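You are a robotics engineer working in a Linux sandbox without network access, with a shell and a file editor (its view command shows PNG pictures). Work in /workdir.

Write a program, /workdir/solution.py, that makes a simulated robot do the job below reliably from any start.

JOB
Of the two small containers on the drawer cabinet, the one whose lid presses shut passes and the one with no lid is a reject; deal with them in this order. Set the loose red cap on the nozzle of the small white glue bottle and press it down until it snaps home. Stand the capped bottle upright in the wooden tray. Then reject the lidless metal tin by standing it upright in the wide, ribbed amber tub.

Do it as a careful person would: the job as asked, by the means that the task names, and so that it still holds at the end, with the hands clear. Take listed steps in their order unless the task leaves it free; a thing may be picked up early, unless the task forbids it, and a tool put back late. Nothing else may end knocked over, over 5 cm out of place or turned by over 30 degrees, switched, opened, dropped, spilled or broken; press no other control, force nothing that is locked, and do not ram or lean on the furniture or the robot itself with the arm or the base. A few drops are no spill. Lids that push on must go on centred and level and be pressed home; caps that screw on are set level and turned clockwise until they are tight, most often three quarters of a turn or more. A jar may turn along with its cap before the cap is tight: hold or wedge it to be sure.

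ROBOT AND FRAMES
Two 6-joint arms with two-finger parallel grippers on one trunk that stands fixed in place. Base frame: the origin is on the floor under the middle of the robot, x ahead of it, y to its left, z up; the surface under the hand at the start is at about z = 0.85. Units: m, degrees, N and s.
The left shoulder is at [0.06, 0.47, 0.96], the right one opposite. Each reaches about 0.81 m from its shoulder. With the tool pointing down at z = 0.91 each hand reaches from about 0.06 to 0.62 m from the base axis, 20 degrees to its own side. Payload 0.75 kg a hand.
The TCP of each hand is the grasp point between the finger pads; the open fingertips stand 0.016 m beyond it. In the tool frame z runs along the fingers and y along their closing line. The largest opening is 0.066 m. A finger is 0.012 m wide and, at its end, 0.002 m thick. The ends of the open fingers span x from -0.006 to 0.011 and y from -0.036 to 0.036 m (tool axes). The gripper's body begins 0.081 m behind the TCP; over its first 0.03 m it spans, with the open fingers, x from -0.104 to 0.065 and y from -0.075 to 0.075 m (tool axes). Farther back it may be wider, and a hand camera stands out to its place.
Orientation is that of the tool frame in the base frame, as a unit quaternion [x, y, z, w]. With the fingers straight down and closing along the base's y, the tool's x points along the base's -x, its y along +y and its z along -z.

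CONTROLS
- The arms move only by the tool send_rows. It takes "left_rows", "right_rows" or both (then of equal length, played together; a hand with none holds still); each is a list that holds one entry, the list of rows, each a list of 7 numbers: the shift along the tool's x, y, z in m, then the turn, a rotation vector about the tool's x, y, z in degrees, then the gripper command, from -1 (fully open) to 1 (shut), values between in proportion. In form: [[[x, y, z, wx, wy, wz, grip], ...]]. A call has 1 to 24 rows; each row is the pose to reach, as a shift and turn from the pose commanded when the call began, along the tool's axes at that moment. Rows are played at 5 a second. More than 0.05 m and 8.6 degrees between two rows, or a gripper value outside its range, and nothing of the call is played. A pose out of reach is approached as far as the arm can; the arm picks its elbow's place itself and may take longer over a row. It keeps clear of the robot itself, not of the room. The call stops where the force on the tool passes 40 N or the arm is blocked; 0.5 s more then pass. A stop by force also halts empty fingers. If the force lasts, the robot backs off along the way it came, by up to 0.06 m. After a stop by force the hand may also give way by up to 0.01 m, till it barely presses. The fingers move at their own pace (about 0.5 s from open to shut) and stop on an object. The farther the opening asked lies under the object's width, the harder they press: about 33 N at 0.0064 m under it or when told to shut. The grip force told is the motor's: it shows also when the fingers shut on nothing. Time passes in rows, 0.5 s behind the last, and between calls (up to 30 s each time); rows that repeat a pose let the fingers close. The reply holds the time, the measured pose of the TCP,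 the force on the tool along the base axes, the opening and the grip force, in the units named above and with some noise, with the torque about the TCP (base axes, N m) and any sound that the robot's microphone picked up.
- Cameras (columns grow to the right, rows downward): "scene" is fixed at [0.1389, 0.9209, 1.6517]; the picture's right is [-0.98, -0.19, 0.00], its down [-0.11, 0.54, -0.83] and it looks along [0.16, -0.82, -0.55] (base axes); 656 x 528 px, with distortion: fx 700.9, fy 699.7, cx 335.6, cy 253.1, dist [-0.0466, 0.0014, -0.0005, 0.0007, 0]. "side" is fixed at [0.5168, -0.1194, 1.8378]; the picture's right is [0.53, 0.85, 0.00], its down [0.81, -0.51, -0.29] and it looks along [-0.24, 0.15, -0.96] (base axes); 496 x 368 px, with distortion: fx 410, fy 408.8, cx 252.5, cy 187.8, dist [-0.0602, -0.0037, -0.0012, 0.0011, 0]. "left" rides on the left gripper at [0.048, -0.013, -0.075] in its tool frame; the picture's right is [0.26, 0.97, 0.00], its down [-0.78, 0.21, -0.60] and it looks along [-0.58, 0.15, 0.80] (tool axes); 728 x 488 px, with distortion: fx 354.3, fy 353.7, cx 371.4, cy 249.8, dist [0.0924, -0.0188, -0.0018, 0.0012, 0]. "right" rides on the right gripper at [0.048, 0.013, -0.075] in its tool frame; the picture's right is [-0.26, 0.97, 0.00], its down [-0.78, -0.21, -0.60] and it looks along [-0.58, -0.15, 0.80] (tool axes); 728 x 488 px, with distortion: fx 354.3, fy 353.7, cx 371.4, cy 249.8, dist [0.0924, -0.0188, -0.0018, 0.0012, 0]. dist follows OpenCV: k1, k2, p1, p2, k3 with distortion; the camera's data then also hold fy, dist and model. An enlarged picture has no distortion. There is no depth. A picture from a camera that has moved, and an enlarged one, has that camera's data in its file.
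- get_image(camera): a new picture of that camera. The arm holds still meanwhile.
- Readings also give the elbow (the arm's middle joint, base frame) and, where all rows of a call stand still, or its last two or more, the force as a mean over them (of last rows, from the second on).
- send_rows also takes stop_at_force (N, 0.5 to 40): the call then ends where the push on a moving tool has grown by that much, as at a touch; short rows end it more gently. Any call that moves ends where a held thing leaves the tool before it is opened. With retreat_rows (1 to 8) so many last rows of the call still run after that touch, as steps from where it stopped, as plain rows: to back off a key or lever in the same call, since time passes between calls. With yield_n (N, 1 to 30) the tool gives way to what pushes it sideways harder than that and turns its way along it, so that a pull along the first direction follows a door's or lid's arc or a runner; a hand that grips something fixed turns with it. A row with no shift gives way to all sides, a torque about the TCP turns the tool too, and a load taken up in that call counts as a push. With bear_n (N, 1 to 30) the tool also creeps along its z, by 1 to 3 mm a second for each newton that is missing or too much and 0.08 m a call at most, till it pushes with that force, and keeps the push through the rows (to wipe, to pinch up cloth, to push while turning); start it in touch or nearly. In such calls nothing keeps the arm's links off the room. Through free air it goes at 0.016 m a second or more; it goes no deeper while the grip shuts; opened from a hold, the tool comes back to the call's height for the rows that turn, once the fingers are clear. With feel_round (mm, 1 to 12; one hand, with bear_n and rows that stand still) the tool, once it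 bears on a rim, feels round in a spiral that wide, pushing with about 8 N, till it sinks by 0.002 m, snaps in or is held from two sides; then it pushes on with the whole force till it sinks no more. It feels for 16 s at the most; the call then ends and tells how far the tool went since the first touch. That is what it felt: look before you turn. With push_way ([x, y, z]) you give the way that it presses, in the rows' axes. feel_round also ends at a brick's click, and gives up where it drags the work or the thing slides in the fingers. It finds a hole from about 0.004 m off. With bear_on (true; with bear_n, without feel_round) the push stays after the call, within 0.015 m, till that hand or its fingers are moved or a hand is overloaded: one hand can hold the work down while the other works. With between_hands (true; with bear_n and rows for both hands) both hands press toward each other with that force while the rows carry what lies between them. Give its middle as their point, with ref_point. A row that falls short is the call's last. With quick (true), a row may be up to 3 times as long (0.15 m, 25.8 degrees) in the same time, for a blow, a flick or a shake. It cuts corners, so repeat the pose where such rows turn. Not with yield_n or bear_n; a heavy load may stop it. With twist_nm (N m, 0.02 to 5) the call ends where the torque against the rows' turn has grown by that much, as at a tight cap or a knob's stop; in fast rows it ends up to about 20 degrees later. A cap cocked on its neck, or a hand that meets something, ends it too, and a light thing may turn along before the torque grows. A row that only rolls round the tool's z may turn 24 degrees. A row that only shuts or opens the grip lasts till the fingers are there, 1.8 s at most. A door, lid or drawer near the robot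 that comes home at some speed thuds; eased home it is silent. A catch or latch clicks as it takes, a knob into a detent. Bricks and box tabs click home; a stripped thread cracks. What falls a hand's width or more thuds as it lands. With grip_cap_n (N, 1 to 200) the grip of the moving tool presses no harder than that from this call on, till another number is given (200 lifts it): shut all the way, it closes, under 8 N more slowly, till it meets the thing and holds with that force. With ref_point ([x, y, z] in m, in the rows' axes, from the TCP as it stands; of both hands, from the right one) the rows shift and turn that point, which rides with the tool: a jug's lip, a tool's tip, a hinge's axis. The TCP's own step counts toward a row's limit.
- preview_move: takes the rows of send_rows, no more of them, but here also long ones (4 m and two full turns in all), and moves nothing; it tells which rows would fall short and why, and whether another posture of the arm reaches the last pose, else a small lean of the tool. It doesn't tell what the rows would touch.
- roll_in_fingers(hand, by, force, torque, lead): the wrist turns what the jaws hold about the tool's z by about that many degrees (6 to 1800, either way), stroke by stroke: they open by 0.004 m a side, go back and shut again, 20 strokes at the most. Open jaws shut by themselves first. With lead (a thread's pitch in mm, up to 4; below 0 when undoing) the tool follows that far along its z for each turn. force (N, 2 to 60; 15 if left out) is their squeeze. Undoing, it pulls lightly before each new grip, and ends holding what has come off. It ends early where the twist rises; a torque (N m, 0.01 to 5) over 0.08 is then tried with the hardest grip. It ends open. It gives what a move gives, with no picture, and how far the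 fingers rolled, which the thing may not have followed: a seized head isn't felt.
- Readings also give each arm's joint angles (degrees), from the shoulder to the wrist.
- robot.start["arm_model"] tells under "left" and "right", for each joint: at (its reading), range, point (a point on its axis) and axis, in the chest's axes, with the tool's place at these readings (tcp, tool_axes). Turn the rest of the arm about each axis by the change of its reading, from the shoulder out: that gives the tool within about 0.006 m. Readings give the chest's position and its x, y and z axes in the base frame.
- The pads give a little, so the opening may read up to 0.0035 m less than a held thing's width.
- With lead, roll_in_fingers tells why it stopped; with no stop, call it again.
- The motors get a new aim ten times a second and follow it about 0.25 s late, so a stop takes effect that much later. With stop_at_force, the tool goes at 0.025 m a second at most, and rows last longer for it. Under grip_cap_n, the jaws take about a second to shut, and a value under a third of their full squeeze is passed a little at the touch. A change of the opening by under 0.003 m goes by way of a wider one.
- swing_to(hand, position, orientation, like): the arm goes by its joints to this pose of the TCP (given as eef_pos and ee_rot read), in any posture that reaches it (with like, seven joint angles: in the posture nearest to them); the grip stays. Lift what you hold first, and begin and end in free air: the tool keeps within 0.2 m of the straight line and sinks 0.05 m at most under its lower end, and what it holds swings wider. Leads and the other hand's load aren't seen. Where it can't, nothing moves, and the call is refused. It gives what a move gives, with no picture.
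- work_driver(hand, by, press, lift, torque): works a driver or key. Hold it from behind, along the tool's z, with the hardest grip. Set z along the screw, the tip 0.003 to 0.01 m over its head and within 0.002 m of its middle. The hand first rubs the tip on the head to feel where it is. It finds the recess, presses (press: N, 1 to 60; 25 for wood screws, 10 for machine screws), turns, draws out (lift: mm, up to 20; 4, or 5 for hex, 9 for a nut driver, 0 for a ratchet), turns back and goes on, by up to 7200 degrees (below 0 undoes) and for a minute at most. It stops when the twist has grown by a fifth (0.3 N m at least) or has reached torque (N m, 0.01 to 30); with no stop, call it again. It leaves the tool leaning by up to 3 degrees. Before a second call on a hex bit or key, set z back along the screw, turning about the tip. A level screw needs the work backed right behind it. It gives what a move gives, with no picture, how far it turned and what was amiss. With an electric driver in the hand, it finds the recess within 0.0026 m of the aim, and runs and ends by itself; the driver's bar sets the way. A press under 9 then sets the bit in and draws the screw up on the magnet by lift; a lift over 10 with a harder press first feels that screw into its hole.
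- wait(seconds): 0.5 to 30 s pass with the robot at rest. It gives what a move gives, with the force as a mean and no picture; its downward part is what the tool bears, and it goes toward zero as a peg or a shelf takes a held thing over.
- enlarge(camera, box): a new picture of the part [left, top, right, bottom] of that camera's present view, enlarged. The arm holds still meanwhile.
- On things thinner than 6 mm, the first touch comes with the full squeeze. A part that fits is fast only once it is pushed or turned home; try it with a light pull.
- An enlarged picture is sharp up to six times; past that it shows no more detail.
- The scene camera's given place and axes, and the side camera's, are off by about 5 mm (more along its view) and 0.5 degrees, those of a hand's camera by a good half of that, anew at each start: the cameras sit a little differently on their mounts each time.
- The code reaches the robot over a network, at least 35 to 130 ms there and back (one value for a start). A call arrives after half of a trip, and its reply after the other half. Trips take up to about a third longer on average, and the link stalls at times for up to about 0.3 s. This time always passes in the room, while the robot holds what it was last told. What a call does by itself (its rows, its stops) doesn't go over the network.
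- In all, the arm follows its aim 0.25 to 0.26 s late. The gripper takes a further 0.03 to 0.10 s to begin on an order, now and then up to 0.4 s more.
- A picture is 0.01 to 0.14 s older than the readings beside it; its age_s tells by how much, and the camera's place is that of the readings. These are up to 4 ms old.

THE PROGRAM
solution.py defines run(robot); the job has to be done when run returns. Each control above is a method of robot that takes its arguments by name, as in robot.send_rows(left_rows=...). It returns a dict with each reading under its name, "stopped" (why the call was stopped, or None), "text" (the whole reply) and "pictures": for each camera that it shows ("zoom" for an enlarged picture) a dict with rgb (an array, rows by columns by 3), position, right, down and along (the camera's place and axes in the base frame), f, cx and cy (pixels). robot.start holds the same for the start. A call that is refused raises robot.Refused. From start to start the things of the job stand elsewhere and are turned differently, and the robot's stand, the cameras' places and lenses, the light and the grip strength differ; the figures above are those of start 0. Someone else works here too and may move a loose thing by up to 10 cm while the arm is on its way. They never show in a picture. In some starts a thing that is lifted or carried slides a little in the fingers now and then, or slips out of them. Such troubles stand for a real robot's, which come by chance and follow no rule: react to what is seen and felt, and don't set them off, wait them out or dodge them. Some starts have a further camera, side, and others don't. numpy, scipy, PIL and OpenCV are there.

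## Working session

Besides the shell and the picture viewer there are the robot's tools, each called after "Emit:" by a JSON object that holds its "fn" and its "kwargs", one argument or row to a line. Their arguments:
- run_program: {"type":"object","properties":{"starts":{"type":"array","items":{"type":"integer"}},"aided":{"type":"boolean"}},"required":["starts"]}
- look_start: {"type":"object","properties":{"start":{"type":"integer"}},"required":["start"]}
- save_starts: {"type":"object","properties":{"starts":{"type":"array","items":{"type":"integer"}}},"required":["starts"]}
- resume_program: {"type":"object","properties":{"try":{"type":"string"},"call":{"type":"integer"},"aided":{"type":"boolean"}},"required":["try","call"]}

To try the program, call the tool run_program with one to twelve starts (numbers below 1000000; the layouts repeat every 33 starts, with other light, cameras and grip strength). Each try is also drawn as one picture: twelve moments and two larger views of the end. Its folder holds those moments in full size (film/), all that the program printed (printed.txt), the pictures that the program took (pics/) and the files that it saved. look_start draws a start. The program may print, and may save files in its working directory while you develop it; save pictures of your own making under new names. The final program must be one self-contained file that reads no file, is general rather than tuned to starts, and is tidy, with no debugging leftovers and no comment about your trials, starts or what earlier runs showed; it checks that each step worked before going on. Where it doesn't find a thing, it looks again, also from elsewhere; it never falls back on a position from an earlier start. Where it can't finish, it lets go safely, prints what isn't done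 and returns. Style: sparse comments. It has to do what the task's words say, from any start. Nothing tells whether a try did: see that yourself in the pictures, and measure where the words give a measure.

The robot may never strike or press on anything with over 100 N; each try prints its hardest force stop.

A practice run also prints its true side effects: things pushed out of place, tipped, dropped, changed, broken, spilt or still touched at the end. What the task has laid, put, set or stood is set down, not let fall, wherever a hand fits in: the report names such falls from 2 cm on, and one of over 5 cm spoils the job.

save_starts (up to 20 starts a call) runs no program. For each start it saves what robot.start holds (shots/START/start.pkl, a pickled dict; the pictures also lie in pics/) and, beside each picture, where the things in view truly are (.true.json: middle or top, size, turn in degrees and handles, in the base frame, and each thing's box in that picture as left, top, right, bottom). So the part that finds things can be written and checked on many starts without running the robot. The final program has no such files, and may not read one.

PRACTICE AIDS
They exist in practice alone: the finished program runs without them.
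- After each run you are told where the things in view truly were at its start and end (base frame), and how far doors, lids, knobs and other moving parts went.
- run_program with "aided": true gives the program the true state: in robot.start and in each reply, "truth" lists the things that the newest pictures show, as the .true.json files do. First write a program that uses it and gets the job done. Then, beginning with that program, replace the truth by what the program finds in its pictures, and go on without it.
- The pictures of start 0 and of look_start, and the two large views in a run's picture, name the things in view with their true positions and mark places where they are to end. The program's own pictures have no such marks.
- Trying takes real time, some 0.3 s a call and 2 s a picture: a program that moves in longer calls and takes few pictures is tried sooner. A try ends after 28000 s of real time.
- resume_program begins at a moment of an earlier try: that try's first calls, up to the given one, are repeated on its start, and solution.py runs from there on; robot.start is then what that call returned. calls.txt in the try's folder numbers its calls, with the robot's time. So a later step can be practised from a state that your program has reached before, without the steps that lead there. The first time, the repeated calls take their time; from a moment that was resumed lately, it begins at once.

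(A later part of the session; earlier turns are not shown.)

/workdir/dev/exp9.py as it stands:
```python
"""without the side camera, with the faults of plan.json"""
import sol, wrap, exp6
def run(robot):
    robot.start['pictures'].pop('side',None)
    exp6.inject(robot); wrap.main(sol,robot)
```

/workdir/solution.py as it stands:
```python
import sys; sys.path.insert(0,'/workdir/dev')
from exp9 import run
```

```bash
cd /workdir; cat dev/final.py; python dev/final.py; wc solution.py; sed -n 1,352p solution.py; grep -nE "trace|note\(|truth|open\(|pickle|start [0-9]|debug" solution.py; python -m pyflakes solution.py 2>&1 | head
```

```text
"""build the self-contained solution.py (dev hooks stripped)"""
import glob,re,sys
s=''.join(open(f).read() for f in sorted(glob.glob('/workdir/src/[a-z]_*.py')))
s=re.sub(r'\n    def (trace|note)\(self, \*a\):\n        pass\n','',s)
s=re.sub(r'\n *(self\.)?(rig\.)?(trace|note)\(.*','',s)
s=s.replace('self.rgb, self.frame = rgb, self.open','self.frame = self.open')
compile(s,'solution.py','exec')
open(sys.argv[1] if len(sys.argv)>1 else '/workdir/solution.py','w').write(s)
print(len(s.splitlines()),'lines')
1924 lines
 1924 11396 95501 solution.py
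"""Cap the glue bottle, stand it in the tray, then stand the open tin in the tub."""
from functools import lru_cache

import cv2
import numpy as np
from scipy.linalg import eigvalsh
from scipy.ndimage import gaussian_filter, maximum_filter
from scipy.spatial.transform import Rotation

MM = 1e-3
TABLE = 0.85
UP = np.array([0.0, 0.0, 1.0])
SIDE = {"left": -1, "right": 1}


class Trouble(Exception):
    """A step has gone wrong."""


class Stopped(Trouble):
    """The robot ended a move early."""


# ---------------------------------------------------------------- geometry

def unit(v):
    return v / np.maximum(np.linalg.norm(v, axis=-1, keepdims=True), 1e-12)


def turn(vector):
    return Rotation.from_rotvec(vector).as_matrix()


def rotvec(R):
    return Rotation.from_matrix(R).as_rotvec()


def rot_y(a):
    c, s = np.cos(a), np.sin(a)
    return np.array([[c, 0, s], [0, 1, 0], [-s, 0, c]])


def rot_z(a):
    c, s = np.cos(a), np.sin(a)
    return np.array([[c, -s, 0], [s, c, 0], [0, 0, 1]])


def angle(a, b):
    return np.degrees(np.arccos(np.clip(unit(a) @ unit(b), -1, 1)))


def align(a, b):
    """The smallest rotation that takes direction a to direction b."""
    return turn(unit(np.cross(a, b)) * np.radians(angle(a, b)))


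def pointing(yaw, tilt):
    """Tool axes with a level closing line, leaning from straight down toward yaw (degrees)."""
    return rot_z(np.radians(yaw)) @ rot_y(np.radians(180 - tilt))


class Pose:
    def __init__(self, p, R=None):
        self.p = np.array(p, float)
        self.R = np.eye(3) if R is None else R

    def __mul__(self, other):
        return Pose(self.p + self.R @ other.p, self.R @ other.R)

    def __call__(self, points):
        return self.p + np.asarray(points, float) @ self.R.T

    def inv(self):
        return Pose(-self.R.T @ self.p, self.R.T)

    def shifted(self, shift):
        return Pose(self.p + shift, self.R)

    def turned(self, R, about):
        return Pose(about + R @ (self.p - about), R @ self.R)

    def toward(self, other, t):
        return Pose(self.p + t * (other.p - self.p), turn(t * rotvec(other.R @ self.R.T)) @ self.R)

    def gap(self, other):
        return np.linalg.norm(other.p - self.p), np.degrees(np.linalg.norm(rotvec(other.R @ self.R.T)))

    @property
    def axis(self):
        return self.R[:, 2]


# ---------------------------------------------------------------- the robot's shape

UPPER_ARM, FOREARM, WRIST_TO_TCP = np.array([0.05955, 0, 0.3]), 0.3, 0.1997
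JOINT_LOW = np.array([-170, -95, 6, -170, -100, -170])
JOINT_HIGH = np.array([170, 68, 170, 170, 120, 170])
FULL_OPEN, REACH = 0.066, 0.579


def shoulder(hand):
    return np.array([0.06, -0.47 * SIDE[hand], 0.96])


def forward(hand, joints):
    """Tool pose, elbow and wrist for six joint angles."""
    q, s = np.radians(joints), SIDE[hand]
    R = rot_z(s * q[0]) @ rot_y(q[1])
    elbow = shoulder(hand) + R @ UPPER_ARM
    R = R @ rot_y(q[2])
    wrist = elbow + FOREARM * R[:, 2]
    R = R @ rot_z(s * q[3]) @ rot_y(q[4]) @ rot_z(s * q[5])
    return Pose(wrist + WRIST_TO_TCP * R[:, 2], R), elbow, wrist


def inverse(hand, tool, near=None):
    """Elbow-up joint angles for a tool pose, or None beyond reach."""
    s, upper = SIDE[hand], np.linalg.norm(UPPER_ARM)
    w = tool.p - WRIST_TO_TCP * tool.axis - shoulder(hand)
    d = np.linalg.norm(w)
    if not 0.1 < d < upper + FOREARM - 1e-4:
        return None
    waist, line = np.arctan2(w[1], w[0]), np.arctan2(np.hypot(w[0], w[1]), w[2])
    lift = line - np.arccos((upper ** 2 + d * d - FOREARM ** 2) / (2 * upper * d))
    lift -= np.arctan2(UPPER_ARM[0], UPPER_ARM[2])
    fore = line + np.arccos((FOREARM ** 2 + d * d - upper ** 2) / (2 * FOREARM * d))
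    M = (rot_z(waist) @ rot_y(fore)).T @ tool.R
    options = [np.degrees([s * waist, lift, fore - lift, s * np.arctan2(k * M[1, 2], k * M[0, 2]),
                           k * np.arccos(np.clip(M[2, 2], -1, 1)), s * np.arctan2(k * M[2, 1], -k * M[2, 0])])
               for k in (1, -1)]
    return options[0] if near is None else min(options, key=lambda q: np.abs(q - near).sum())


def jacobian(hand, joints, point):
    """How a point that rides with the tool shifts (m) and turns (rad) for a degree of each joint."""
    tool, elbow, wrist = forward(hand, joints)
    s, across = SIDE[hand], rot_z(SIDE[hand] * np.radians(joints[0]))[:, 1]
    pitch = tool.R @ rot_z(-s * np.radians(joints[5]))[:, 1]
    axes = np.radians([s * UP, across, across, s * unit(wrist - elbow), pitch, s * tool.axis])
    return np.c_[np.cross(axes, point - np.array([shoulder(hand)] * 2 + [elbow] + [wrist] * 3)), axes].T


def stretch(hand, tool):
    return np.linalg.norm(tool.p - WRIST_TO_TCP * tool.axis - shoulder(hand))


def within_reach(hand, tool, pivot):
    """The pose, leaned about the pivot as far as it takes to bring the wrist within reach."""
    for _ in range(4):
        wrist, excess = tool.p - WRIST_TO_TCP * tool.axis, stretch(hand, tool) - REACH
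        if excess < 1e-5:
            break
        lever = np.cross(wrist - pivot, unit(shoulder(hand) - wrist))
        tool = tool.turned(turn(unit(lever) * min(excess / max(np.linalg.norm(lever), 0.02), 0.2)), pivot)
    return tool


def within_limits(hand, tool):
    """The pose, turned about its own point as far as it takes to bring the joints within their ranges."""
    for _ in range(6):
        joints = inverse(hand, tool)
        if joints is None or ((joints > JOINT_LOW + 2) & (joints < JOINT_HIGH - 2)).all():
            break
        tool = Pose(tool.p, forward(hand, np.clip(joints, JOINT_LOW + 4, JOINT_HIGH - 4))[0].R)
    return tool


def block(x, y, z):
    return np.array([[a, b, c] for a in x for b in y for c in z], float)


def hand_parts(hand, opening):
    """Eight corners for each convex part of the hand, fingers first, in the tool frame."""
    half, eye = opening / MM / 2, 13 * SIDE[hand]
    parts = []
    for s in (-1, 1):
        tip = block((-2.6, 7.8), (s * half, s * (half + 2.4)), (16,))
        root = block((-25.5, 24), (s * (half + 5), s * (half + 30)), (-50,))
        parts.append(np.stack([tip, root], 1).reshape(8, 3))
    parts += [block((-27, 32), (s * (half + 5), s * (half + 28)), (-50, -75)) for s in (-1, 1)]
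    parts += [block((-20, 30), (-77, 77), (-75, -105)), block((25, 67), (eye - 11, eye + 11), (-74, -98)),
              block((-36, 28), (-27, 27), (-105, -140)), block((-32, 32), (-32, 32), (-140, -230)),
              block((-113, -36), (-27, 27), (-106, -148))]
    return np.array(parts) * MM


@lru_cache(maxsize=None)
def hand_points(hand, opening):
    """Points that cover the fingers, and points that cover the rest of the hand."""
    points = []
    for k, part in enumerate(hand_parts(hand, opening)):
        c = part.reshape(2, 2, 2, 3)
        spans = [np.ptp(c, axis=i).max() for i in range(3)]
        t = [np.linspace(0, 1, int(span / (0.009 if k < 2 else 0.016)) + 2) for span in spans]
        w = [np.c_[1 - u, u] for u in t]
        grid = np.einsum("ai,bj,ck,ijkx->abcx", *w, c)
        skin = np.ones(grid.shape[:3], bool)
        skin[1:-1, 1:-1, 1:-1] = False
        points.append(grid[skin])
    return np.vstack(points[:2]), np.vstack(points[2:])


def arm_balls(hand, joints):
    """Centres and radii of balls that cover the arm up to the wrist."""
    _, elbow, wrist = forward(hand, joints)
    t = np.linspace(0, 1, 11)[:, None]
    centres = np.vstack([shoulder(hand) + t * (elbow - shoulder(hand)), elbow + t * (wrist - elbow)])
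    return centres, np.r_[np.full(9, 0.05), np.full(4, 0.07), np.full(9, 0.045)]


# ---------------------------------------------------------------- the things' shapes

class Round:
    """A solid of revolution about z, standing on z = 0, in mm: profile and hollow are (r, z); rings are
    (r, z, rounding), where a rounded rim faces up (+) or down (-) and shows only in outline."""

    def __init__(self, name, error, profile, rings, hollow=None):
        self.name, self.error = name, error * MM
        self.bore, self.floor = np.array(hollow or (0, 0)) * MM
        self.profile = np.array(profile, float) * MM
        self.rings = np.array(rings, float) * MM
        self.radius, self.height = self.profile.max(0)
        length = np.r_[0, np.cumsum(np.linalg.norm(np.diff(self.profile, axis=0), axis=1))]
        at = (np.arange(48) + 0.5) / 48 * length[-1]
        line = lambda s: np.c_[np.interp(s, length, self.profile[:, 0]), np.interp(s, length, self.profile[:, 1])]
        slope = unit(line(at + 0.2 * MM) - line(at - 0.2 * MM))
        self.side, self.side_normal = line(at), np.c_[slope[:, 1], -slope[:, 0]]

    def width_at(self, z):
        return np.interp(z, self.profile[:, 1], self.profile[:, 0])

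    def margin(self, point):
        """How far a point (own frame) lies within the hollow's wall."""
        return self.bore - np.hypot(point[0], point[1])

    def distance(self, points):
        """Roughly how far points (own frame) lie outside the solid; negative inside."""
        r, z = np.hypot(points[..., 0], points[..., 1]), points[..., 2]
        out, over = r - self.width_at(z), np.maximum(z - self.height, -z)
        solid = np.where((out > 0) & (over > 0), np.hypot(out, over), np.maximum(out, over))
        if not self.bore:
            return solid
        inside = np.minimum(np.hypot(self.bore - r, np.maximum(over, 0)), z - self.floor)
        return np.where((r < self.bore) & (z > self.floor), inside, solid)

    def edges(self, eye):
        """Points on the outline and the rims as seen from eye, each with the normal of its plane of sight."""
        d, bearing = np.hypot(eye[0], eye[1]) + 1e-9, np.arctan2(eye[1], eye[0])
        (r, z), (nr, nz) = self.side.T, self.side_normal.T
        cos = (nr * r - nz * (eye[2] - z)) / (np.maximum(nr, 1e-6) * d)
        ok = np.abs(cos) < 0.98
        points, normals = [], []
        for s in (-1, 1):
            a = bearing + s * np.arccos(cos[ok])
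            points.append(np.c_[r[ok] * np.cos(a), r[ok] * np.sin(a), z[ok]])
            normals.append(np.c_[nr[ok] * np.cos(a), nr[ok] * np.sin(a), nz[ok]])
        for radius, height, rounding in self.rings:
            a = np.linspace(0, 2 * np.pi, int(np.clip(48 * radius / self.radius, 12, 48)), endpoint=False)
            ring = np.c_[radius * np.cos(a), radius * np.sin(a), np.full(len(a), height)]
            normal = unit(np.cross(np.c_[-np.sin(a), np.cos(a), 0 * a], ring - eye))
            normal *= np.sign((normal * ring)[:, :2].sum(1, keepdims=True) + 1e-12)
            ok = normal[:, 2] * rounding >= 0
            points.append((ring + abs(rounding) * normal)[ok])
            normals.append(normal[ok])
        return np.vstack(points), np.vstack(normals)

    def hull(self):
        a = np.linspace(0, 2 * np.pi, 16, endpoint=False)
        z = np.linspace(0, self.height, int(self.height / 0.015) + 2)
        r = self.width_at(z)[:, None]
        return np.stack([r * np.cos(a), r * np.sin(a), z[:, None] + 0 * a], -1).reshape(-1, 3)


class Tray:
    name, half, height, wall, floor = "tray", np.array([0.085, 0.105]), 0.05, 0.008, 0.008
    radius, rounding, error = 0.135, 2.7 * MM, 1.2 * MM

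    def margin(self, point):
        return (self.half - self.wall - np.abs(point[:2])).min()

    def distance(self, points):
        side, z = np.abs(points[..., :2]) - self.half, points[..., 2]
        out = np.where(side.max(-1) > 0, np.linalg.norm(np.maximum(side, 0), axis=-1), side.max(-1))
        off, over = np.maximum(out, -out - self.wall), z - self.height
        walls = np.where((off > 0) & (over > 0), np.hypot(off, over), np.maximum(off, over))
        return np.minimum(walls, np.maximum(out, z - self.floor))

    def edges(self, eye):
        """The outlines of the rounded edges: inner rim and foot of a wall that faces the eye, else its outer rim."""
        points, normals, r = [], [], self.rounding
        for out in np.vstack([np.eye(3)[:2], -np.eye(3)[:2]]):
            along = np.cross(UP, out)
            foot = (out + np.linspace(-0.9, 0.9, 20)[:, None] * along) * np.r_[self.half, 0]
            rim = foot + (self.height - r) * UP
            near = [(rim - (self.wall - r) * out, UP - out), (foot + r * (UP - out), out - UP)]
            for line, side in near if (eye - foot[0]) @ out > 0 else [(rim - r * out, UP + out)]:
                normal = unit(np.cross(along, line - eye))
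                normals.append(normal * np.sign(normal @ side)[:, None])
                points.append(line + r * normals[-1])
        return np.vstack(points), np.vstack(normals)

    def hull(self):
        return block((-self.half[0], 0, self.half[0]), (-self.half[1], 0, self.half[1]), (0, self.height))


class Fingers:
    """The edges by which a hand's camera sees its own fingertips, in the tool frame."""
    radius, height = 0.03, 0.0
    CORNERS = np.array([[-18.2, 4.3, -29], [-2.4, 0, 16], [7.4, 0, 16], [7.4, 2.4, 16], [16.6, 21.4, -29]]) * MM

    def __init__(self, opening):
        t = np.linspace(0.08, 0.92, 12)[:, None]
        points, ways, outward = [], [], []
        for s in (-1, 1):
            corners = (self.CORNERS + [0, opening / 2, 0]) * [1, s, 1]
            for i, out in ((0, [-1, -s, 0]), (1, [0, -s, 1]), (3, [1, 0, 1])):
                points.append(corners[i] + t * (corners[i + 1] - corners[i]))
                ways.append(np.tile(corners[i + 1] - corners[i], (12, 1)))
                outward.append(np.tile(out, (12, 1)))
        self.points, self.ways, self.outward = np.vstack(points), np.vstack(ways), np.vstack(outward)

    def distance(self, points):
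        return np.ones(points.shape[:-1])

    def edges(self, eye):
        normals = unit(np.cross(self.ways, self.points - eye))
        return self.points, normals * np.sign((normals * self.outward).sum(1, keepdims=True))


FLASK = [(16.67, 4), (16.67, 43.5), (15.57, 48), (14.15, 54), (11.65, 59), (9.4, 63), (6.88, 68.3), (6.47, 75.4),
         (2.95, 79.9)]
LABEL = [(12.2, 4.5, -4.5), (16.67, 7.85, 0), (16.67, 39.6, 0)]
CAP = Round("cap", 0.08, [(5.92, 0), (5.92, 24.2)], [(5.7, 0.22, -0.22), (5.42, 23.7, 0.5)])
BOTTLE = Round("bottle", 0.2, FLASK + [(1.35, 104)], LABEL + [(1.35, 104, 0)])
CAPPED = Round("bottle", 0.3, FLASK + [(2.75, 82.9), (5.92, 83), (5.92, 107.2)],
               LABEL + [(5.7, 83.2, -0.22), (5.42, 106.7, 0.5)])
TIN = Round("tin", 0.35, [(31.76, 2), (31.76, 100)], [(29.8, 2, -2), (30.8, 100, 0)])
TUB = Round("tub", 1.0, [(92, 3), (91.5, 39), (90.2, 76), (87.7, 113), (85, 115)],
            [(90, 3, -2), (91.5, 41, 0), (90.2, 77.7, 0), (87.7, 113.3, 0), (75.7, 113.3, 0)], (75, 12))
TRAY = Tray()
MOUTH = {CAP: -1, TIN: 1}
SEAT = 0.083
BENCH, BENCH_HALF = np.array([0.55, -0.06, TABLE]), np.array([0.26, 0.3])


def lies(R):
    return abs(R[2, 2]) < 0.7


def rest_height(shape, R):
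    """How high the middle of a thing is over what it rests on."""
    return shape.radius if lies(R) else shape.height / 2
python3.13: No module named pyflakes
```

```bash
cd /workdir; cp solution.py dev/fallback_041.py
```

```text
(no output)
```

Emit:
{"fn": "run_program", "kwargs": {
  "starts": [23,24,25,26,27,28,29,30,31,32],
  "aided": false
}}

```text
start 23: the program ran to its end; ended at 264 s after 133 calls; force stops 0; side effects: none; picture: runs/041_start23/film.png
truly, at the start (base frame, m): labelled thin-glue bottle middle [0.445, 0.031, 0.902], turned -141.0 degrees; wooden tray top [0.523, -0.14, 0.858], turned 88.0 degrees; swab tin middle [0.443, 0.187, 0.9], turned -53.0 degrees; wax tub top [0.628, 0.12, 0.862], turned 77.0 degrees; nozzle cap middle [0.403, 0.1, 0.862], turned 90.0 degrees; wooden tray middle [0.523, -0.14, 0.875], turned 90.0 degrees; amber glue tub middle [0.628, 0.12, 0.907], turned 77.0 degrees; lid middle [0.48, 0.52, 1.033], turned -100.0 degrees; wood-glue bottle middle [0.48, 0.52, 0.944], turned -100.0 degrees; top abrasives cabinet drawer middle [0.471, 0.02, 0.719], slid to 0.0 (shut 0.0, open 0.385)
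truly, at the end (base frame, m): labelled thin-glue bottle middle [0.522, -0.138, 0.91], turned -152.0 degrees; wooden tray top [0.523, -0.14, 0.858], turned 88.0 degrees; swab tin middle [0.623, 0.106, 0.912], turned -42.0 degrees; wax tub top [0.628, 0.12, 0.862], turned 77.0 degrees; nozzle cap middle [0.522, -0.138, 0.953], turned 19.0 degrees; lid middle [0.48, 0.52, 1.033], turned -100.0 degrees
truly, parts that move: top abrasives cabinet drawer slides from 0 (shut) to 385 (open) mm: 0 at the start, 0 to 0 on the way, 0 at the end; second abrasives cabinet drawer slides from 0 (shut) to 385 (open) mm: 0 at the start, 0 to 0 on the way, 0 at the end

start 24: the program ran to its end; ended at 197 s after 99 calls; force stops 0; side effects: none; picture: runs/041_start24/film.png
truly, at the start (base frame, m): labelled thin-glue bottle middle [0.453, -0.096, 0.902], turned -9.0 degrees; wooden tray top [0.572, -0.19, 0.858], turned 88.0 degrees; swab tin middle [0.421, 0.219, 0.9], turned 35.0 degrees; wax tub top [0.675, 0.148, 0.862], turned 36.0 degrees; nozzle cap middle [0.452, 0.05, 0.862], turned 90.0 degrees; lid middle [0.48, 0.47, 1.033], turned -100.0 degrees
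truly, at the end (base frame, m): labelled thin-glue bottle middle [0.571, -0.19, 0.91], turned -20.0 degrees; wooden tray top [0.572, -0.19, 0.858], turned 88.0 degrees; swab tin middle [0.663, 0.134, 0.912], turned 29.0 degrees; wax tub top [0.676, 0.147, 0.862], turned 36.0 degrees; lid middle [0.48, 0.47, 1.033], turned -100.0 degrees; wood-glue bottle middle [0.48, 0.47, 0.944], turned -100.0 degrees; nozzle cap middle [0.571, -0.19, 0.953], turned 70.0 degrees
truly, parts that move: top abrasives cabinet drawer slides from 0 (shut) to 385 (open) mm: 0 at the start, 0 to 0 on the way, 0 at the end; second abrasives cabinet drawer slides from 0 (shut) to 385 (open) mm: 0 at the start, 0 to 0 on the way, 0 at the end

start 25: the program ran to its end; ended at 270 s after 134 calls; force stops 0; side effects: none; picture: runs/041_start25/film.png
truly, at the start (base frame, m): labelled thin-glue bottle middle [0.312, 0.038, 0.902], turned 27.0 degrees; wooden tray top [0.48, -0.12, 0.858], turned 88.0 degrees; swab tin middle [0.327, 0.211, 0.9], turned 35.0 degrees; wax tub top [0.559, 0.173, 0.862], turned 13.0 degrees; nozzle cap middle [0.36, 0.12, 0.862], turned 90.0 degrees; wooden tray middle [0.48, -0.12, 0.875], turned 90.0 degrees; lid middle [0.48, 0.47, 1.033], turned -100.0 degrees; amber glue tub middle [0.559, 0.173, 0.907], turned 13.0 degrees; wood-glue bottle middle [0.48, 0.47, 0.944], turned -100.0 degrees; top abrasives cabinet drawer middle [0.471, -0.03, 0.719], slid to 0.0 (shut 0.0, open 0.385)
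truly, at the end (base frame, m): labelled thin-glue bottle middle [0.483, -0.118, 0.91], turned 7.0 degrees; wooden tray top [0.48, -0.12, 0.858], turned 88.0 degrees; swab tin middle [0.574, 0.179, 0.912], turned 43.0 degrees; wax tub top [0.559, 0.173, 0.862], turned 13.0 degrees; nozzle cap middle [0.483, -0.118, 0.953], turned -70.0 degrees; lid middle [0.48, 0.47, 1.033], turned -100.0 degrees; wooden tray middle [0.48, -0.12, 0.875], turned 90.0 degrees; wood-glue bottle middle [0.48, 0.47, 0.944], turned -100.0 degrees
truly, parts that move: top abrasives cabinet drawer slides from 0 (shut) to 385 (open) mm: 0 at the start, 0 to 0 on the way, 0 at the end; second abrasives cabinet drawer slides from 0 (shut) to 385 (open) mm: 0 at the start, 0 to 0 on the way, 0 at the end

start 26: the program ran to its end; ended at 347 s after 166 calls; force stops 0; side effects: none; picture: runs/041_start26/film.png
truly, at the start (base frame, m): labelled thin-glue bottle middle [0.344, -0.06, 0.902], turned -1.0 degrees; wooden tray top [0.525, -0.24, 0.858], turned 88.0 degrees; swab tin middle [0.353, 0.143, 0.9], turned 178.0 degrees; wax tub top [0.561, 0.04, 0.862], turned -35.0 degrees; nozzle cap middle [0.405, 0.0, 0.862], turned 90.0 degrees; amber glue tub middle [0.561, 0.04, 0.907], turned -35.0 degrees; wooden tray middle [0.525, -0.24, 0.875], turned 90.0 degrees; lid middle [0.48, 0.42, 1.033], turned -100.0 degrees; wood-glue bottle middle [0.48, 0.42, 0.944], turned -100.0 degrees; top abrasives cabinet drawer middle [0.471, -0.08, 0.719], slid to 0.0 (shut 0.0, open 0.385)
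truly, at the end (base frame, m): labelled thin-glue bottle middle [0.527, -0.24, 0.91], turned -30.0 degrees; wooden tray top [0.525, -0.24, 0.858], turned 88.0 degrees; swab tin middle [0.567, 0.047, 0.912], turned -147.0 degrees; wax tub top [0.561, 0.04, 0.862], turned -35.0 degrees; lid middle [0.48, 0.42, 1.033], turned -100.0 degrees; nozzle cap middle [0.527, -0.24, 0.953], turned 101.0 degrees; wood-glue bottle middle [0.48, 0.42, 0.944], turned -100.0 degrees; wooden tray middle [0.525, -0.24, 0.875], turned 90.0 degrees
truly, parts that move: top abrasives cabinet drawer slides from 0 (shut) to 385 (open) mm: 0 at the start, 0 to 0 on the way, 0 at the end; second abrasives cabinet drawer slides from 0 (shut) to 385 (open) mm: 0 at the start, 0 to 0 on the way, 0 at the end
Trouble: stopped in row 19 (left hand): the held thing left the tool; the commanded pose is now the measured one
Trouble: stopped in row 13 (left hand): the held thing left the tool; the commanded pose is now the measured one

start 27: the program ran to its end; ended at 201 s after 97 calls; force stops 0; side effects: none; picture: runs/041_start27/film.png
truly, at the start (base frame, m): labelled thin-glue bottle middle [0.458, -0.074, 0.902], turned -75.0 degrees; wooden tray top [0.417, -0.24, 0.858], turned 88.0 degrees; swab tin middle [0.307, 0.12, 0.9], turned 90.0 degrees; wax tub top [0.483, 0.093, 0.862], turned -67.0 degrees; nozzle cap middle [0.297, 0.0, 0.862], turned 90.0 degrees; amber glue tub middle [0.483, 0.093, 0.907], turned -67.0 degrees; wooden tray middle [0.417, -0.24, 0.875], turned 90.0 degrees; lid middle [0.48, 0.42, 1.033], turned -100.0 degrees; wood-glue bottle middle [0.48, 0.42, 0.944], turned -100.0 degrees; top abrasives cabinet drawer middle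 [0.471, -0.08, 0.719], slid to 0.0 (shut 0.0, open 0.385)
truly, at the end (base frame, m): labelled thin-glue bottle middle [0.418, -0.239, 0.91], turned -85.0 degrees; wooden tray top [0.417, -0.24, 0.858], turned 88.0 degrees; swab tin middle [0.484, 0.08, 0.912], turned 109.0 degrees; wax tub top [0.483, 0.093, 0.862], turned -67.0 degrees; nozzle cap middle [0.418, -0.239, 0.953], turned 59.0 degrees; wooden tray middle [0.417, -0.24, 0.875], turned 90.0 degrees; lid middle [0.48, 0.42, 1.033], turned -100.0 degrees; wood-glue bottle middle [0.48, 0.42, 0.944], turned -100.0 degrees; amber glue tub middle [0.483, 0.093, 0.907], turned -67.0 degrees
truly, parts that move: top abrasives cabinet drawer slides from 0 (shut) to 385 (open) mm: 0 at the start, 0 to 0 on the way, 0 at the end; second abrasives cabinet drawer slides from 0 (shut) to 385 (open) mm: 0 at the start, 0 to 0 on the way, 0 at the end

start 28: the program ran to its end; ended at 206 s after 99 calls; force stops 0; side effects: none; picture: runs/041_start28/film.png
truly, at the start (base frame, m): labelled thin-glue bottle middle [0.49, 0.047, 0.902], turned -163.0 degrees; wooden tray top [0.571, -0.14, 0.858], turned 88.0 degrees; swab tin middle [0.406, 0.164, 0.9], turned -178.0 degrees; wax tub top [0.675, 0.146, 0.862], turned 1.0 degrees; nozzle cap middle [0.451, 0.1, 0.862], turned 90.0 degrees; wooden tray middle [0.571, -0.14, 0.875], turned 90.0 degrees; lid middle [0.48, 0.52, 1.033], turned -100.0 degrees; wood-glue bottle middle [0.48, 0.52, 0.944], turned -100.0 degrees; amber glue tub middle [0.675, 0.146, 0.907], turned 1.0 degrees; top abrasives cabinet drawer middle [0.471, 0.02, 0.719], slid to 0.0 (shut 0.0, open 0.385)
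truly, at the end (base frame, m): labelled thin-glue bottle middle [0.573, -0.137, 0.91], turned 176.0 degrees; wooden tray top [0.571, -0.14, 0.858], turned 88.0 degrees; swab tin middle [0.679, 0.153, 0.912], turned 170.0 degrees; wax tub top [0.676, 0.145, 0.862], turned 1.0 degrees; lid middle [0.48, 0.52, 1.033], turned -100.0 degrees
truly, parts that move: top abrasives cabinet drawer slides from 0 (shut) to 385 (open) mm: 0 at the start, 0 to 0 on the way, 0 at the end; second abrasives cabinet drawer slides from 0 (shut) to 385 (open) mm: 0 at the start, 0 to 0 on the way, 0 at the end

start 29: the program ran to its end; ended at 192 s after 96 calls; force stops 0; side effects: none; picture: runs/041_start29/film.png
truly, at the start (base frame, m): labelled thin-glue bottle middle [0.322, -0.213, 0.902], turned 174.0 degrees; wooden tray top [0.442, -0.29, 0.858], turned 88.0 degrees; swab tin middle [0.306, 0.088, 0.9], turned -6.0 degrees; wax tub top [0.501, 0.034, 0.862], turned 110.0 degrees; wood-glue bottle middle [0.48, 0.37, 0.944], turned -100.0 degrees; nozzle cap middle [0.322, -0.05, 0.862], turned 90.0 degrees; wooden tray middle [0.442, -0.29, 0.875], turned 90.0 degrees; clean swab middle [0.591, 0.516, 0.854], turned 90.0 degrees; hand brush middle [0.38, 0.7, 0.889], turned 95.0 degrees; clean swab middle [0.6, 0.551, 0.854], turned 90.0 degrees; amber glue tub middle [0.501, 0.034, 0.907], turned 110.0 degrees; top abrasives cabinet drawer middle [0.471, -0.13, 0.719], slid to 0.0 (shut 0.0, open 0.385)
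truly, at the end (base frame, m): labelled thin-glue bottle middle [0.446, -0.288, 0.91], turned 164.0 degrees; wooden tray top [0.442, -0.29, 0.858], turned 88.0 degrees; swab tin middle [0.495, 0.019, 0.912], turned 14.0 degrees; wax tub top [0.501, 0.034, 0.862], turned 110.0 degrees; nozzle cap middle [0.446, -0.288, 0.953], turned 59.0 degrees; lid middle [0.48, 0.37, 1.033], turned -100.0 degrees; wooden tray middle [0.442, -0.29, 0.875], turned 90.0 degrees; wood-glue bottle middle [0.48, 0.37, 0.944], turned -100.0 degrees
truly, parts that move: top abrasives cabinet drawer slides from 0 (shut) to 385 (open) mm: 0 at the start, 0 to 0 on the way, 0 at the end; second abrasives cabinet drawer slides from 0 (shut) to 385 (open) mm: 0 at the start, 0 to 0 on the way, 0 at the end

start 30: the program ran to its end; ended at 232 s after 116 calls; force stops 0; side effects: none; picture: runs/041_start30/film.png
truly, at the start (base frame, m): labelled thin-glue bottle middle [0.309, -0.074, 0.902], turned 152.0 degrees; wooden tray top [0.441, -0.19, 0.858], turned 88.0 degrees; swab tin middle [0.304, 0.173, 0.9], turned -160.0 degrees; wax tub top [0.493, 0.153, 0.862], turned -36.0 degrees; nozzle cap middle [0.321, 0.05, 0.862], turned 90.0 degrees; wooden tray middle [0.441, -0.19, 0.875], turned 90.0 degrees; amber glue tub middle [0.493, 0.153, 0.907], turned -36.0 degrees; lid middle [0.48, 0.47, 1.033], turned -100.0 degrees; wood-glue bottle middle [0.48, 0.47, 0.944], turned -100.0 degrees; teaspoon middle [0.641, -0.28, 0.857], turned 90.0 degrees; top abrasives cabinet drawer middle [0.471, -0.03, 0.719], slid to 0.0 (shut 0.0, open 0.385)
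truly, at the end (base frame, m): labelled thin-glue bottle middle [0.445, -0.188, 0.91], turned 132.0 degrees; wooden tray top [0.441, -0.19, 0.858], turned 88.0 degrees; swab tin middle [0.495, 0.161, 0.912], turned -161.0 degrees; wax tub top [0.495, 0.152, 0.862], turned -36.0 degrees; nozzle cap middle [0.445, -0.188, 0.953], turned 69.0 degrees; wooden tray middle [0.441, -0.19, 0.875], turned 90.0 degrees; lid middle [0.48, 0.47, 1.033], turned -100.0 degrees; amber glue tub middle [0.495, 0.152, 0.907], turned -36.0 degrees; wood-glue bottle middle [0.48, 0.47, 0.944], turned -100.0 degrees
truly, parts that move: top abrasives cabinet drawer slides from 0 (shut) to 385 (open) mm: 0 at the start, 0 to 0 on the way, 0 at the end; second abrasives cabinet drawer slides from 0 (shut) to 385 (open) mm: 0 at the start, 0 to 0 on the way, 0 at the end
Trouble: the tin has been moved

start 31: the program ran to its end; ended at 491 s after 218 calls; force stops 0; side effects: none; picture: runs/041_start31/film.png
truly, at the start (base frame, m): labelled thin-glue bottle middle [0.382, -0.071, 0.902], turned 120.0 degrees; wooden tray top [0.476, -0.24, 0.858], turned 88.0 degrees; swab tin middle [0.357, 0.109, 0.9], turned -95.0 degrees; wax tub top [0.594, 0.008, 0.862], turned -85.0 degrees; nozzle cap middle [0.356, 0.0, 0.862], turned 90.0 degrees; wooden tray middle [0.476, -0.24, 0.875], turned 90.0 degrees; amber glue tub middle [0.594, 0.008, 0.907], turned -85.0 degrees; lid middle [0.53, 0.42, 1.033], turned -100.0 degrees
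truly, at the end (base frame, m): labelled thin-glue bottle middle [0.479, -0.239, 0.91], turned 99.0 degrees; wooden tray top [0.476, -0.24, 0.858], turned 88.0 degrees; swab tin middle [0.577, 0.024, 0.912], turned 93.0 degrees; wax tub top [0.595, 0.007, 0.862], turned -85.0 degrees; nozzle cap middle [0.479, -0.239, 0.953], turned 30.0 degrees; wooden tray middle [0.476, -0.24, 0.875], turned 90.0 degrees; lid middle [0.53, 0.42, 1.033], turned -100.0 degrees
truly, parts that move: top abrasives cabinet drawer slides from 0 (shut) to 385 (open) mm: 0 at the start, 0 to 0 on the way, 0 at the end; second abrasives cabinet drawer slides from 0 (shut) to 385 (open) mm: 0 at the start, 0 to 0 on the way, 0 at the end
Trouble: stopped in row 11 (left hand): the held thing left the tool; the commanded pose is now the measured one
Trouble: stopped in row 10 (left hand): the held thing left the tool; the commanded pose is now the measured one
Trouble: the tin has been moved

start 32: the program ran to its end; ended at 200 s after 102 calls; force stops 0; side effects: none; picture: runs/041_start32/film.png
truly, at the start (base frame, m): labelled thin-glue bottle middle [0.361, -0.13, 0.902], turned -168.0 degrees; wooden tray top [0.48, -0.183, 0.858], turned 88.0 degrees; swab tin middle [0.422, 0.144, 0.9], turned 43.0 degrees; wax tub top [0.618, 0.12, 0.862], turned 86.0 degrees; nozzle cap middle [0.36, 0.057, 0.862], turned 90.0 degrees; wooden tray middle [0.48, -0.183, 0.875], turned 90.0 degrees; lid middle [0.48, 0.42, 1.033], turned -100.0 degrees; amber glue tub middle [0.618, 0.12, 0.907], turned 86.0 degrees; wood-glue bottle middle [0.48, 0.42, 0.944], turned -100.0 degrees; top abrasives cabinet drawer middle [0.471, -0.08, 0.719], slid to 0.0 (shut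 0.0, open 0.385)
truly, at the end (base frame, m): labelled thin-glue bottle middle [0.483, -0.183, 0.91], turned 172.0 degrees; wooden tray top [0.48, -0.183, 0.858], turned 88.0 degrees; swab tin middle [0.61, 0.11, 0.912], turned 57.0 degrees; wax tub top [0.618, 0.12, 0.862], turned 86.0 degrees; nozzle cap middle [0.483, -0.183, 0.953], turned 59.0 degrees; lid middle [0.48, 0.42, 1.033], turned -100.0 degrees; wooden tray middle [0.48, -0.183, 0.875], turned 90.0 degrees; wood-glue bottle middle [0.48, 0.42, 0.944], turned -100.0 degrees
truly, parts that move: top abrasives cabinet drawer slides from 0 (shut) to 385 (open) mm: 0 at the start, 0 to 0 on the way, 0 at the end; second abrasives cabinet drawer slides from 0 (shut) to 385 (open) mm: 0 at the start, 0 to 0 on the way, 0 at the end
```

View /workdir/runs/041_start28/film.png

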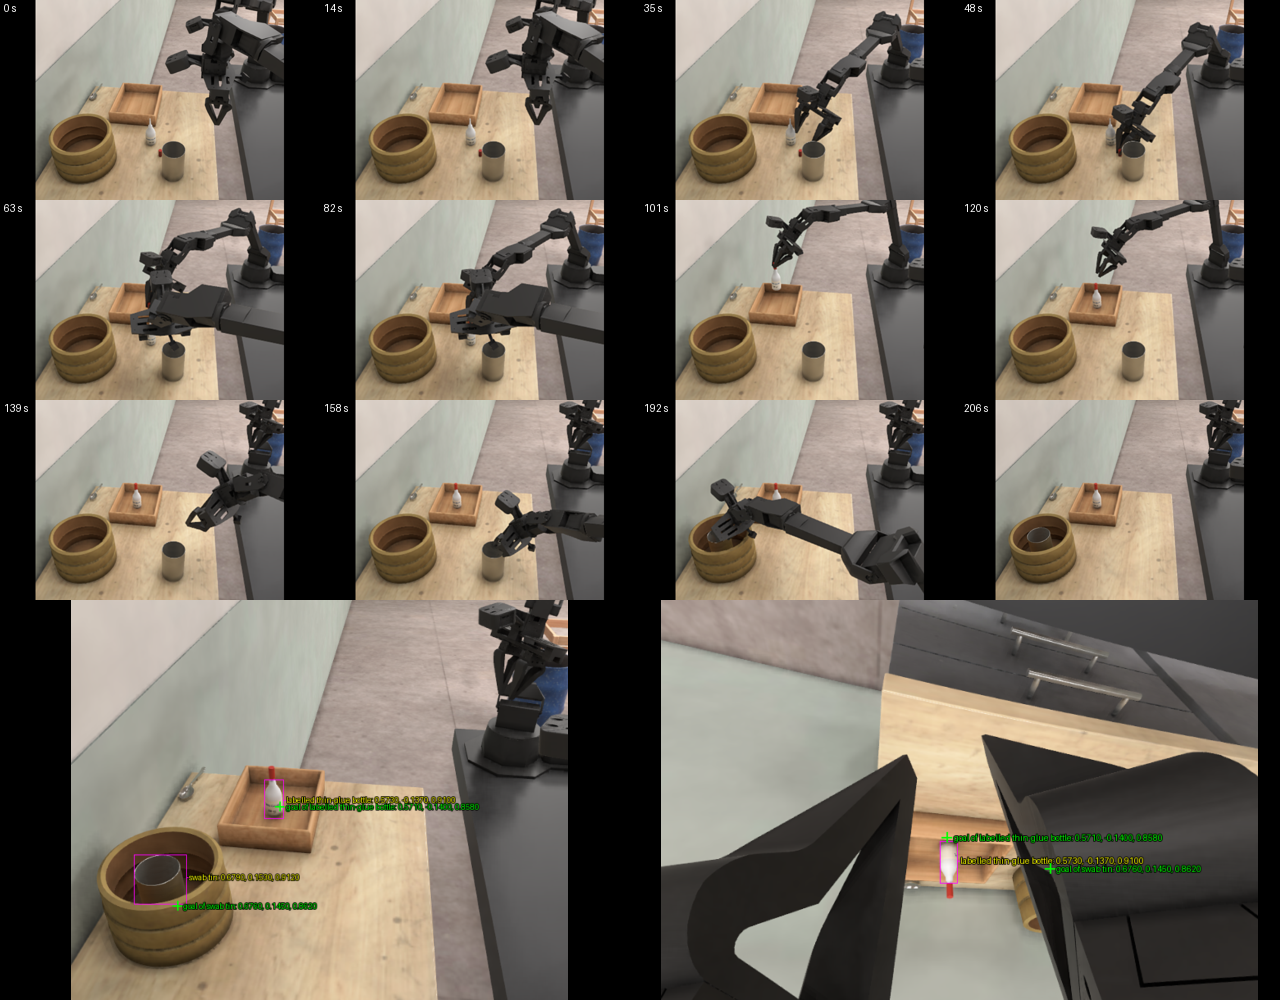

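View /workdir/runs/041_start26/film.png

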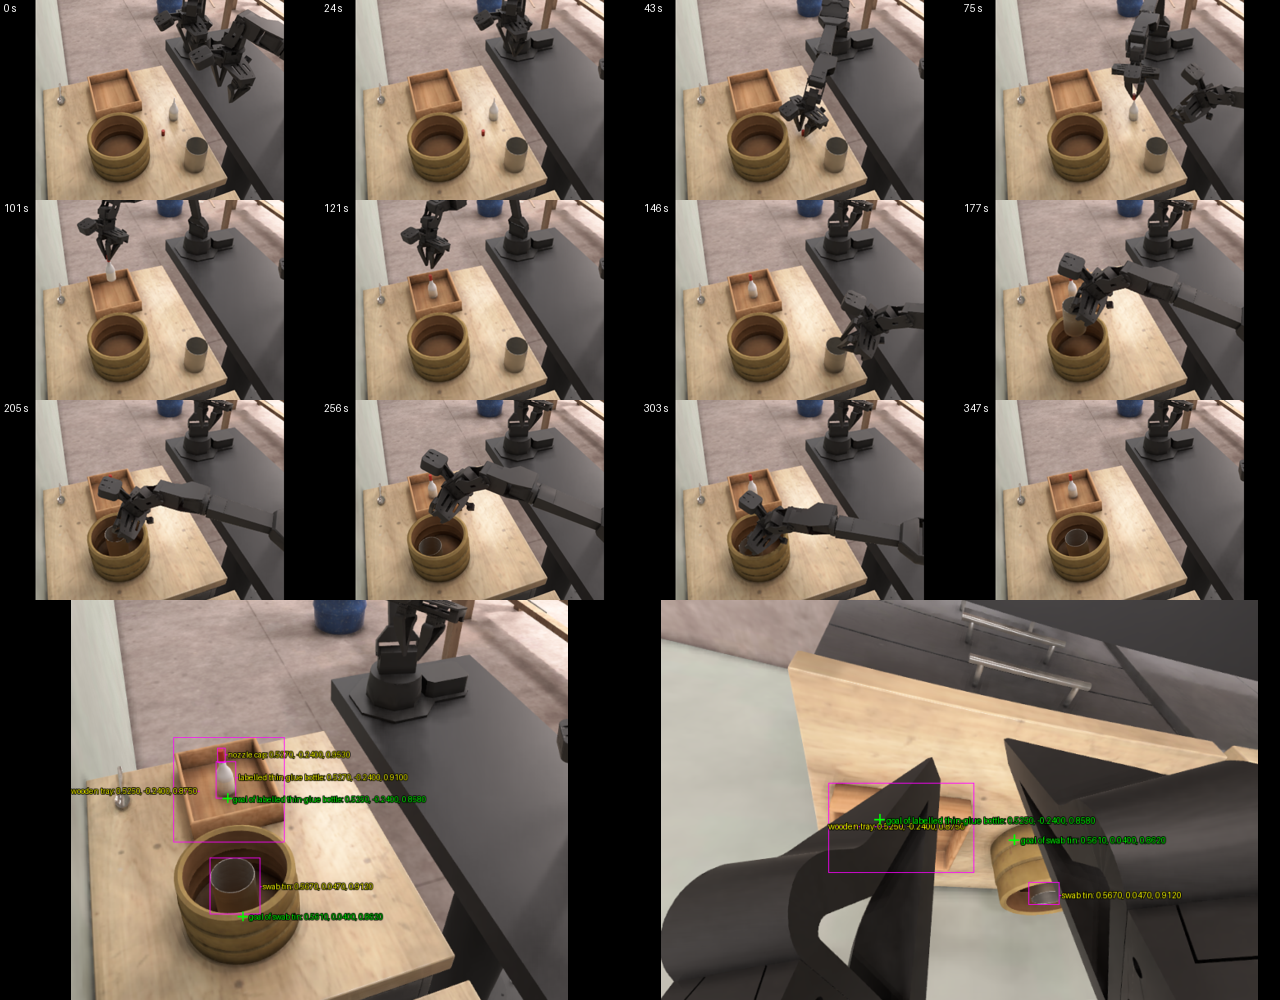

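View /workdir/runs/041_start31/film.png

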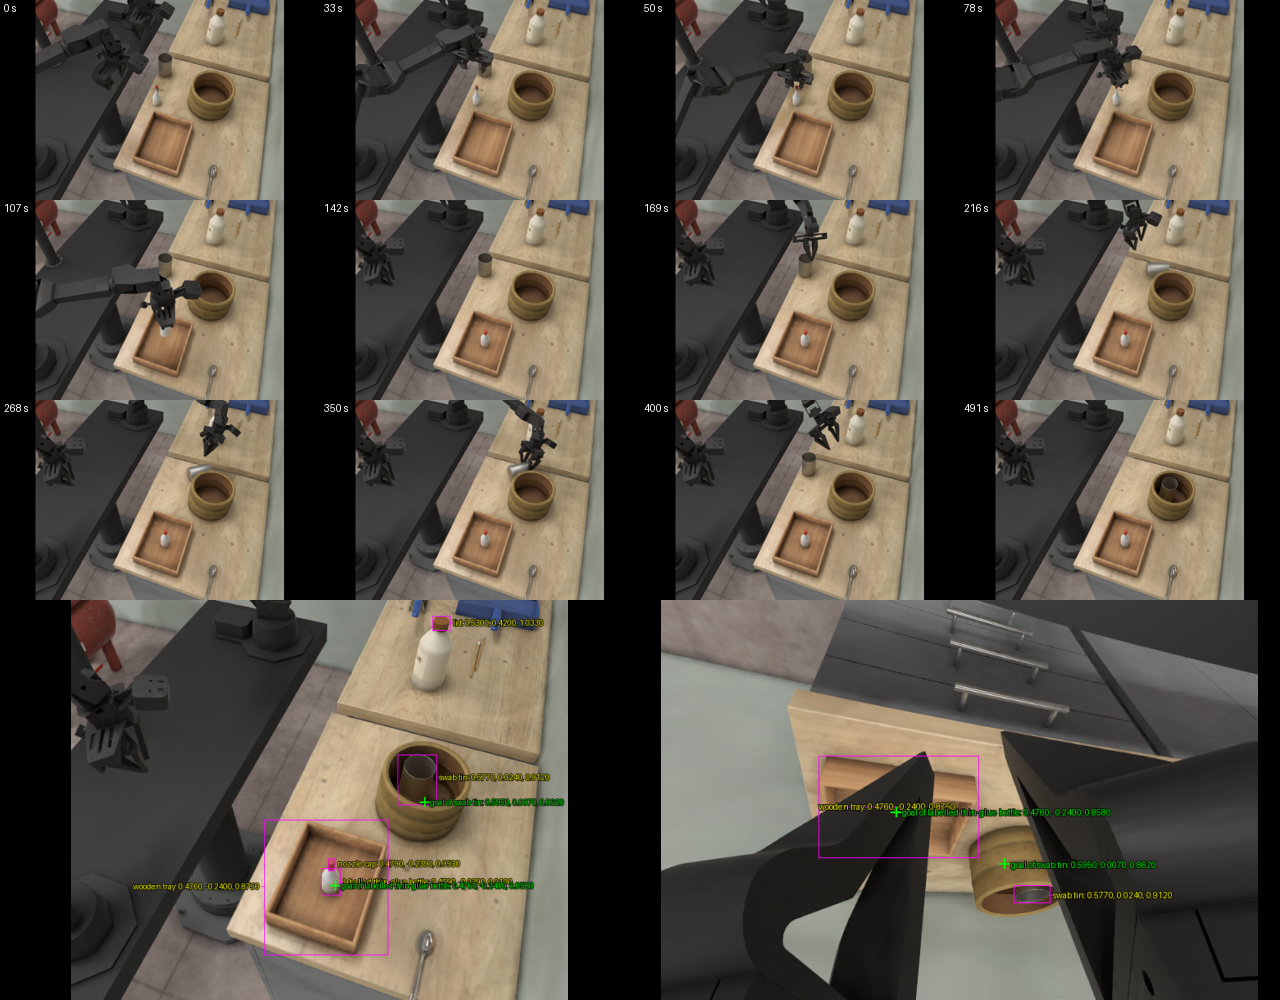

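```bash
cd /workdir; ls runs/041_start28 runs/041_start28/film; ls runs/041_start28/pics | tail -8; grep -n -iE "left the tool|snap|thud|stopped" runs/041_start26/calls.txt runs/041_start31/calls.txt runs/041_start28/calls.txt | cut -c1-220; head -5 runs/041_start26/calls.txt | cut -c1-200
```

```text
runs/041_start28:
calls.txt
film
film.png
pics
printed.txt
solution.py

runs/041_start28/film:
00_0s.png
01_14s.png
02_35s.png
03_48s.png
04_63s.png
05_82s.png
06_101s.png
07_120s.png
08_139s.png
09_158s.png
10_192s.png
11_206s.png
121_zoom.json
121_zoom.png
122_zoom.json
122_zoom.png
123_zoom.json
123_zoom.png
124_zoom.json
124_zoom.png
1 1.5 s swing_to
2 2.5 s swing_to
3 3.6 s enlarge
4 6.9 s enlarge
5 8.9 s enlarge
```

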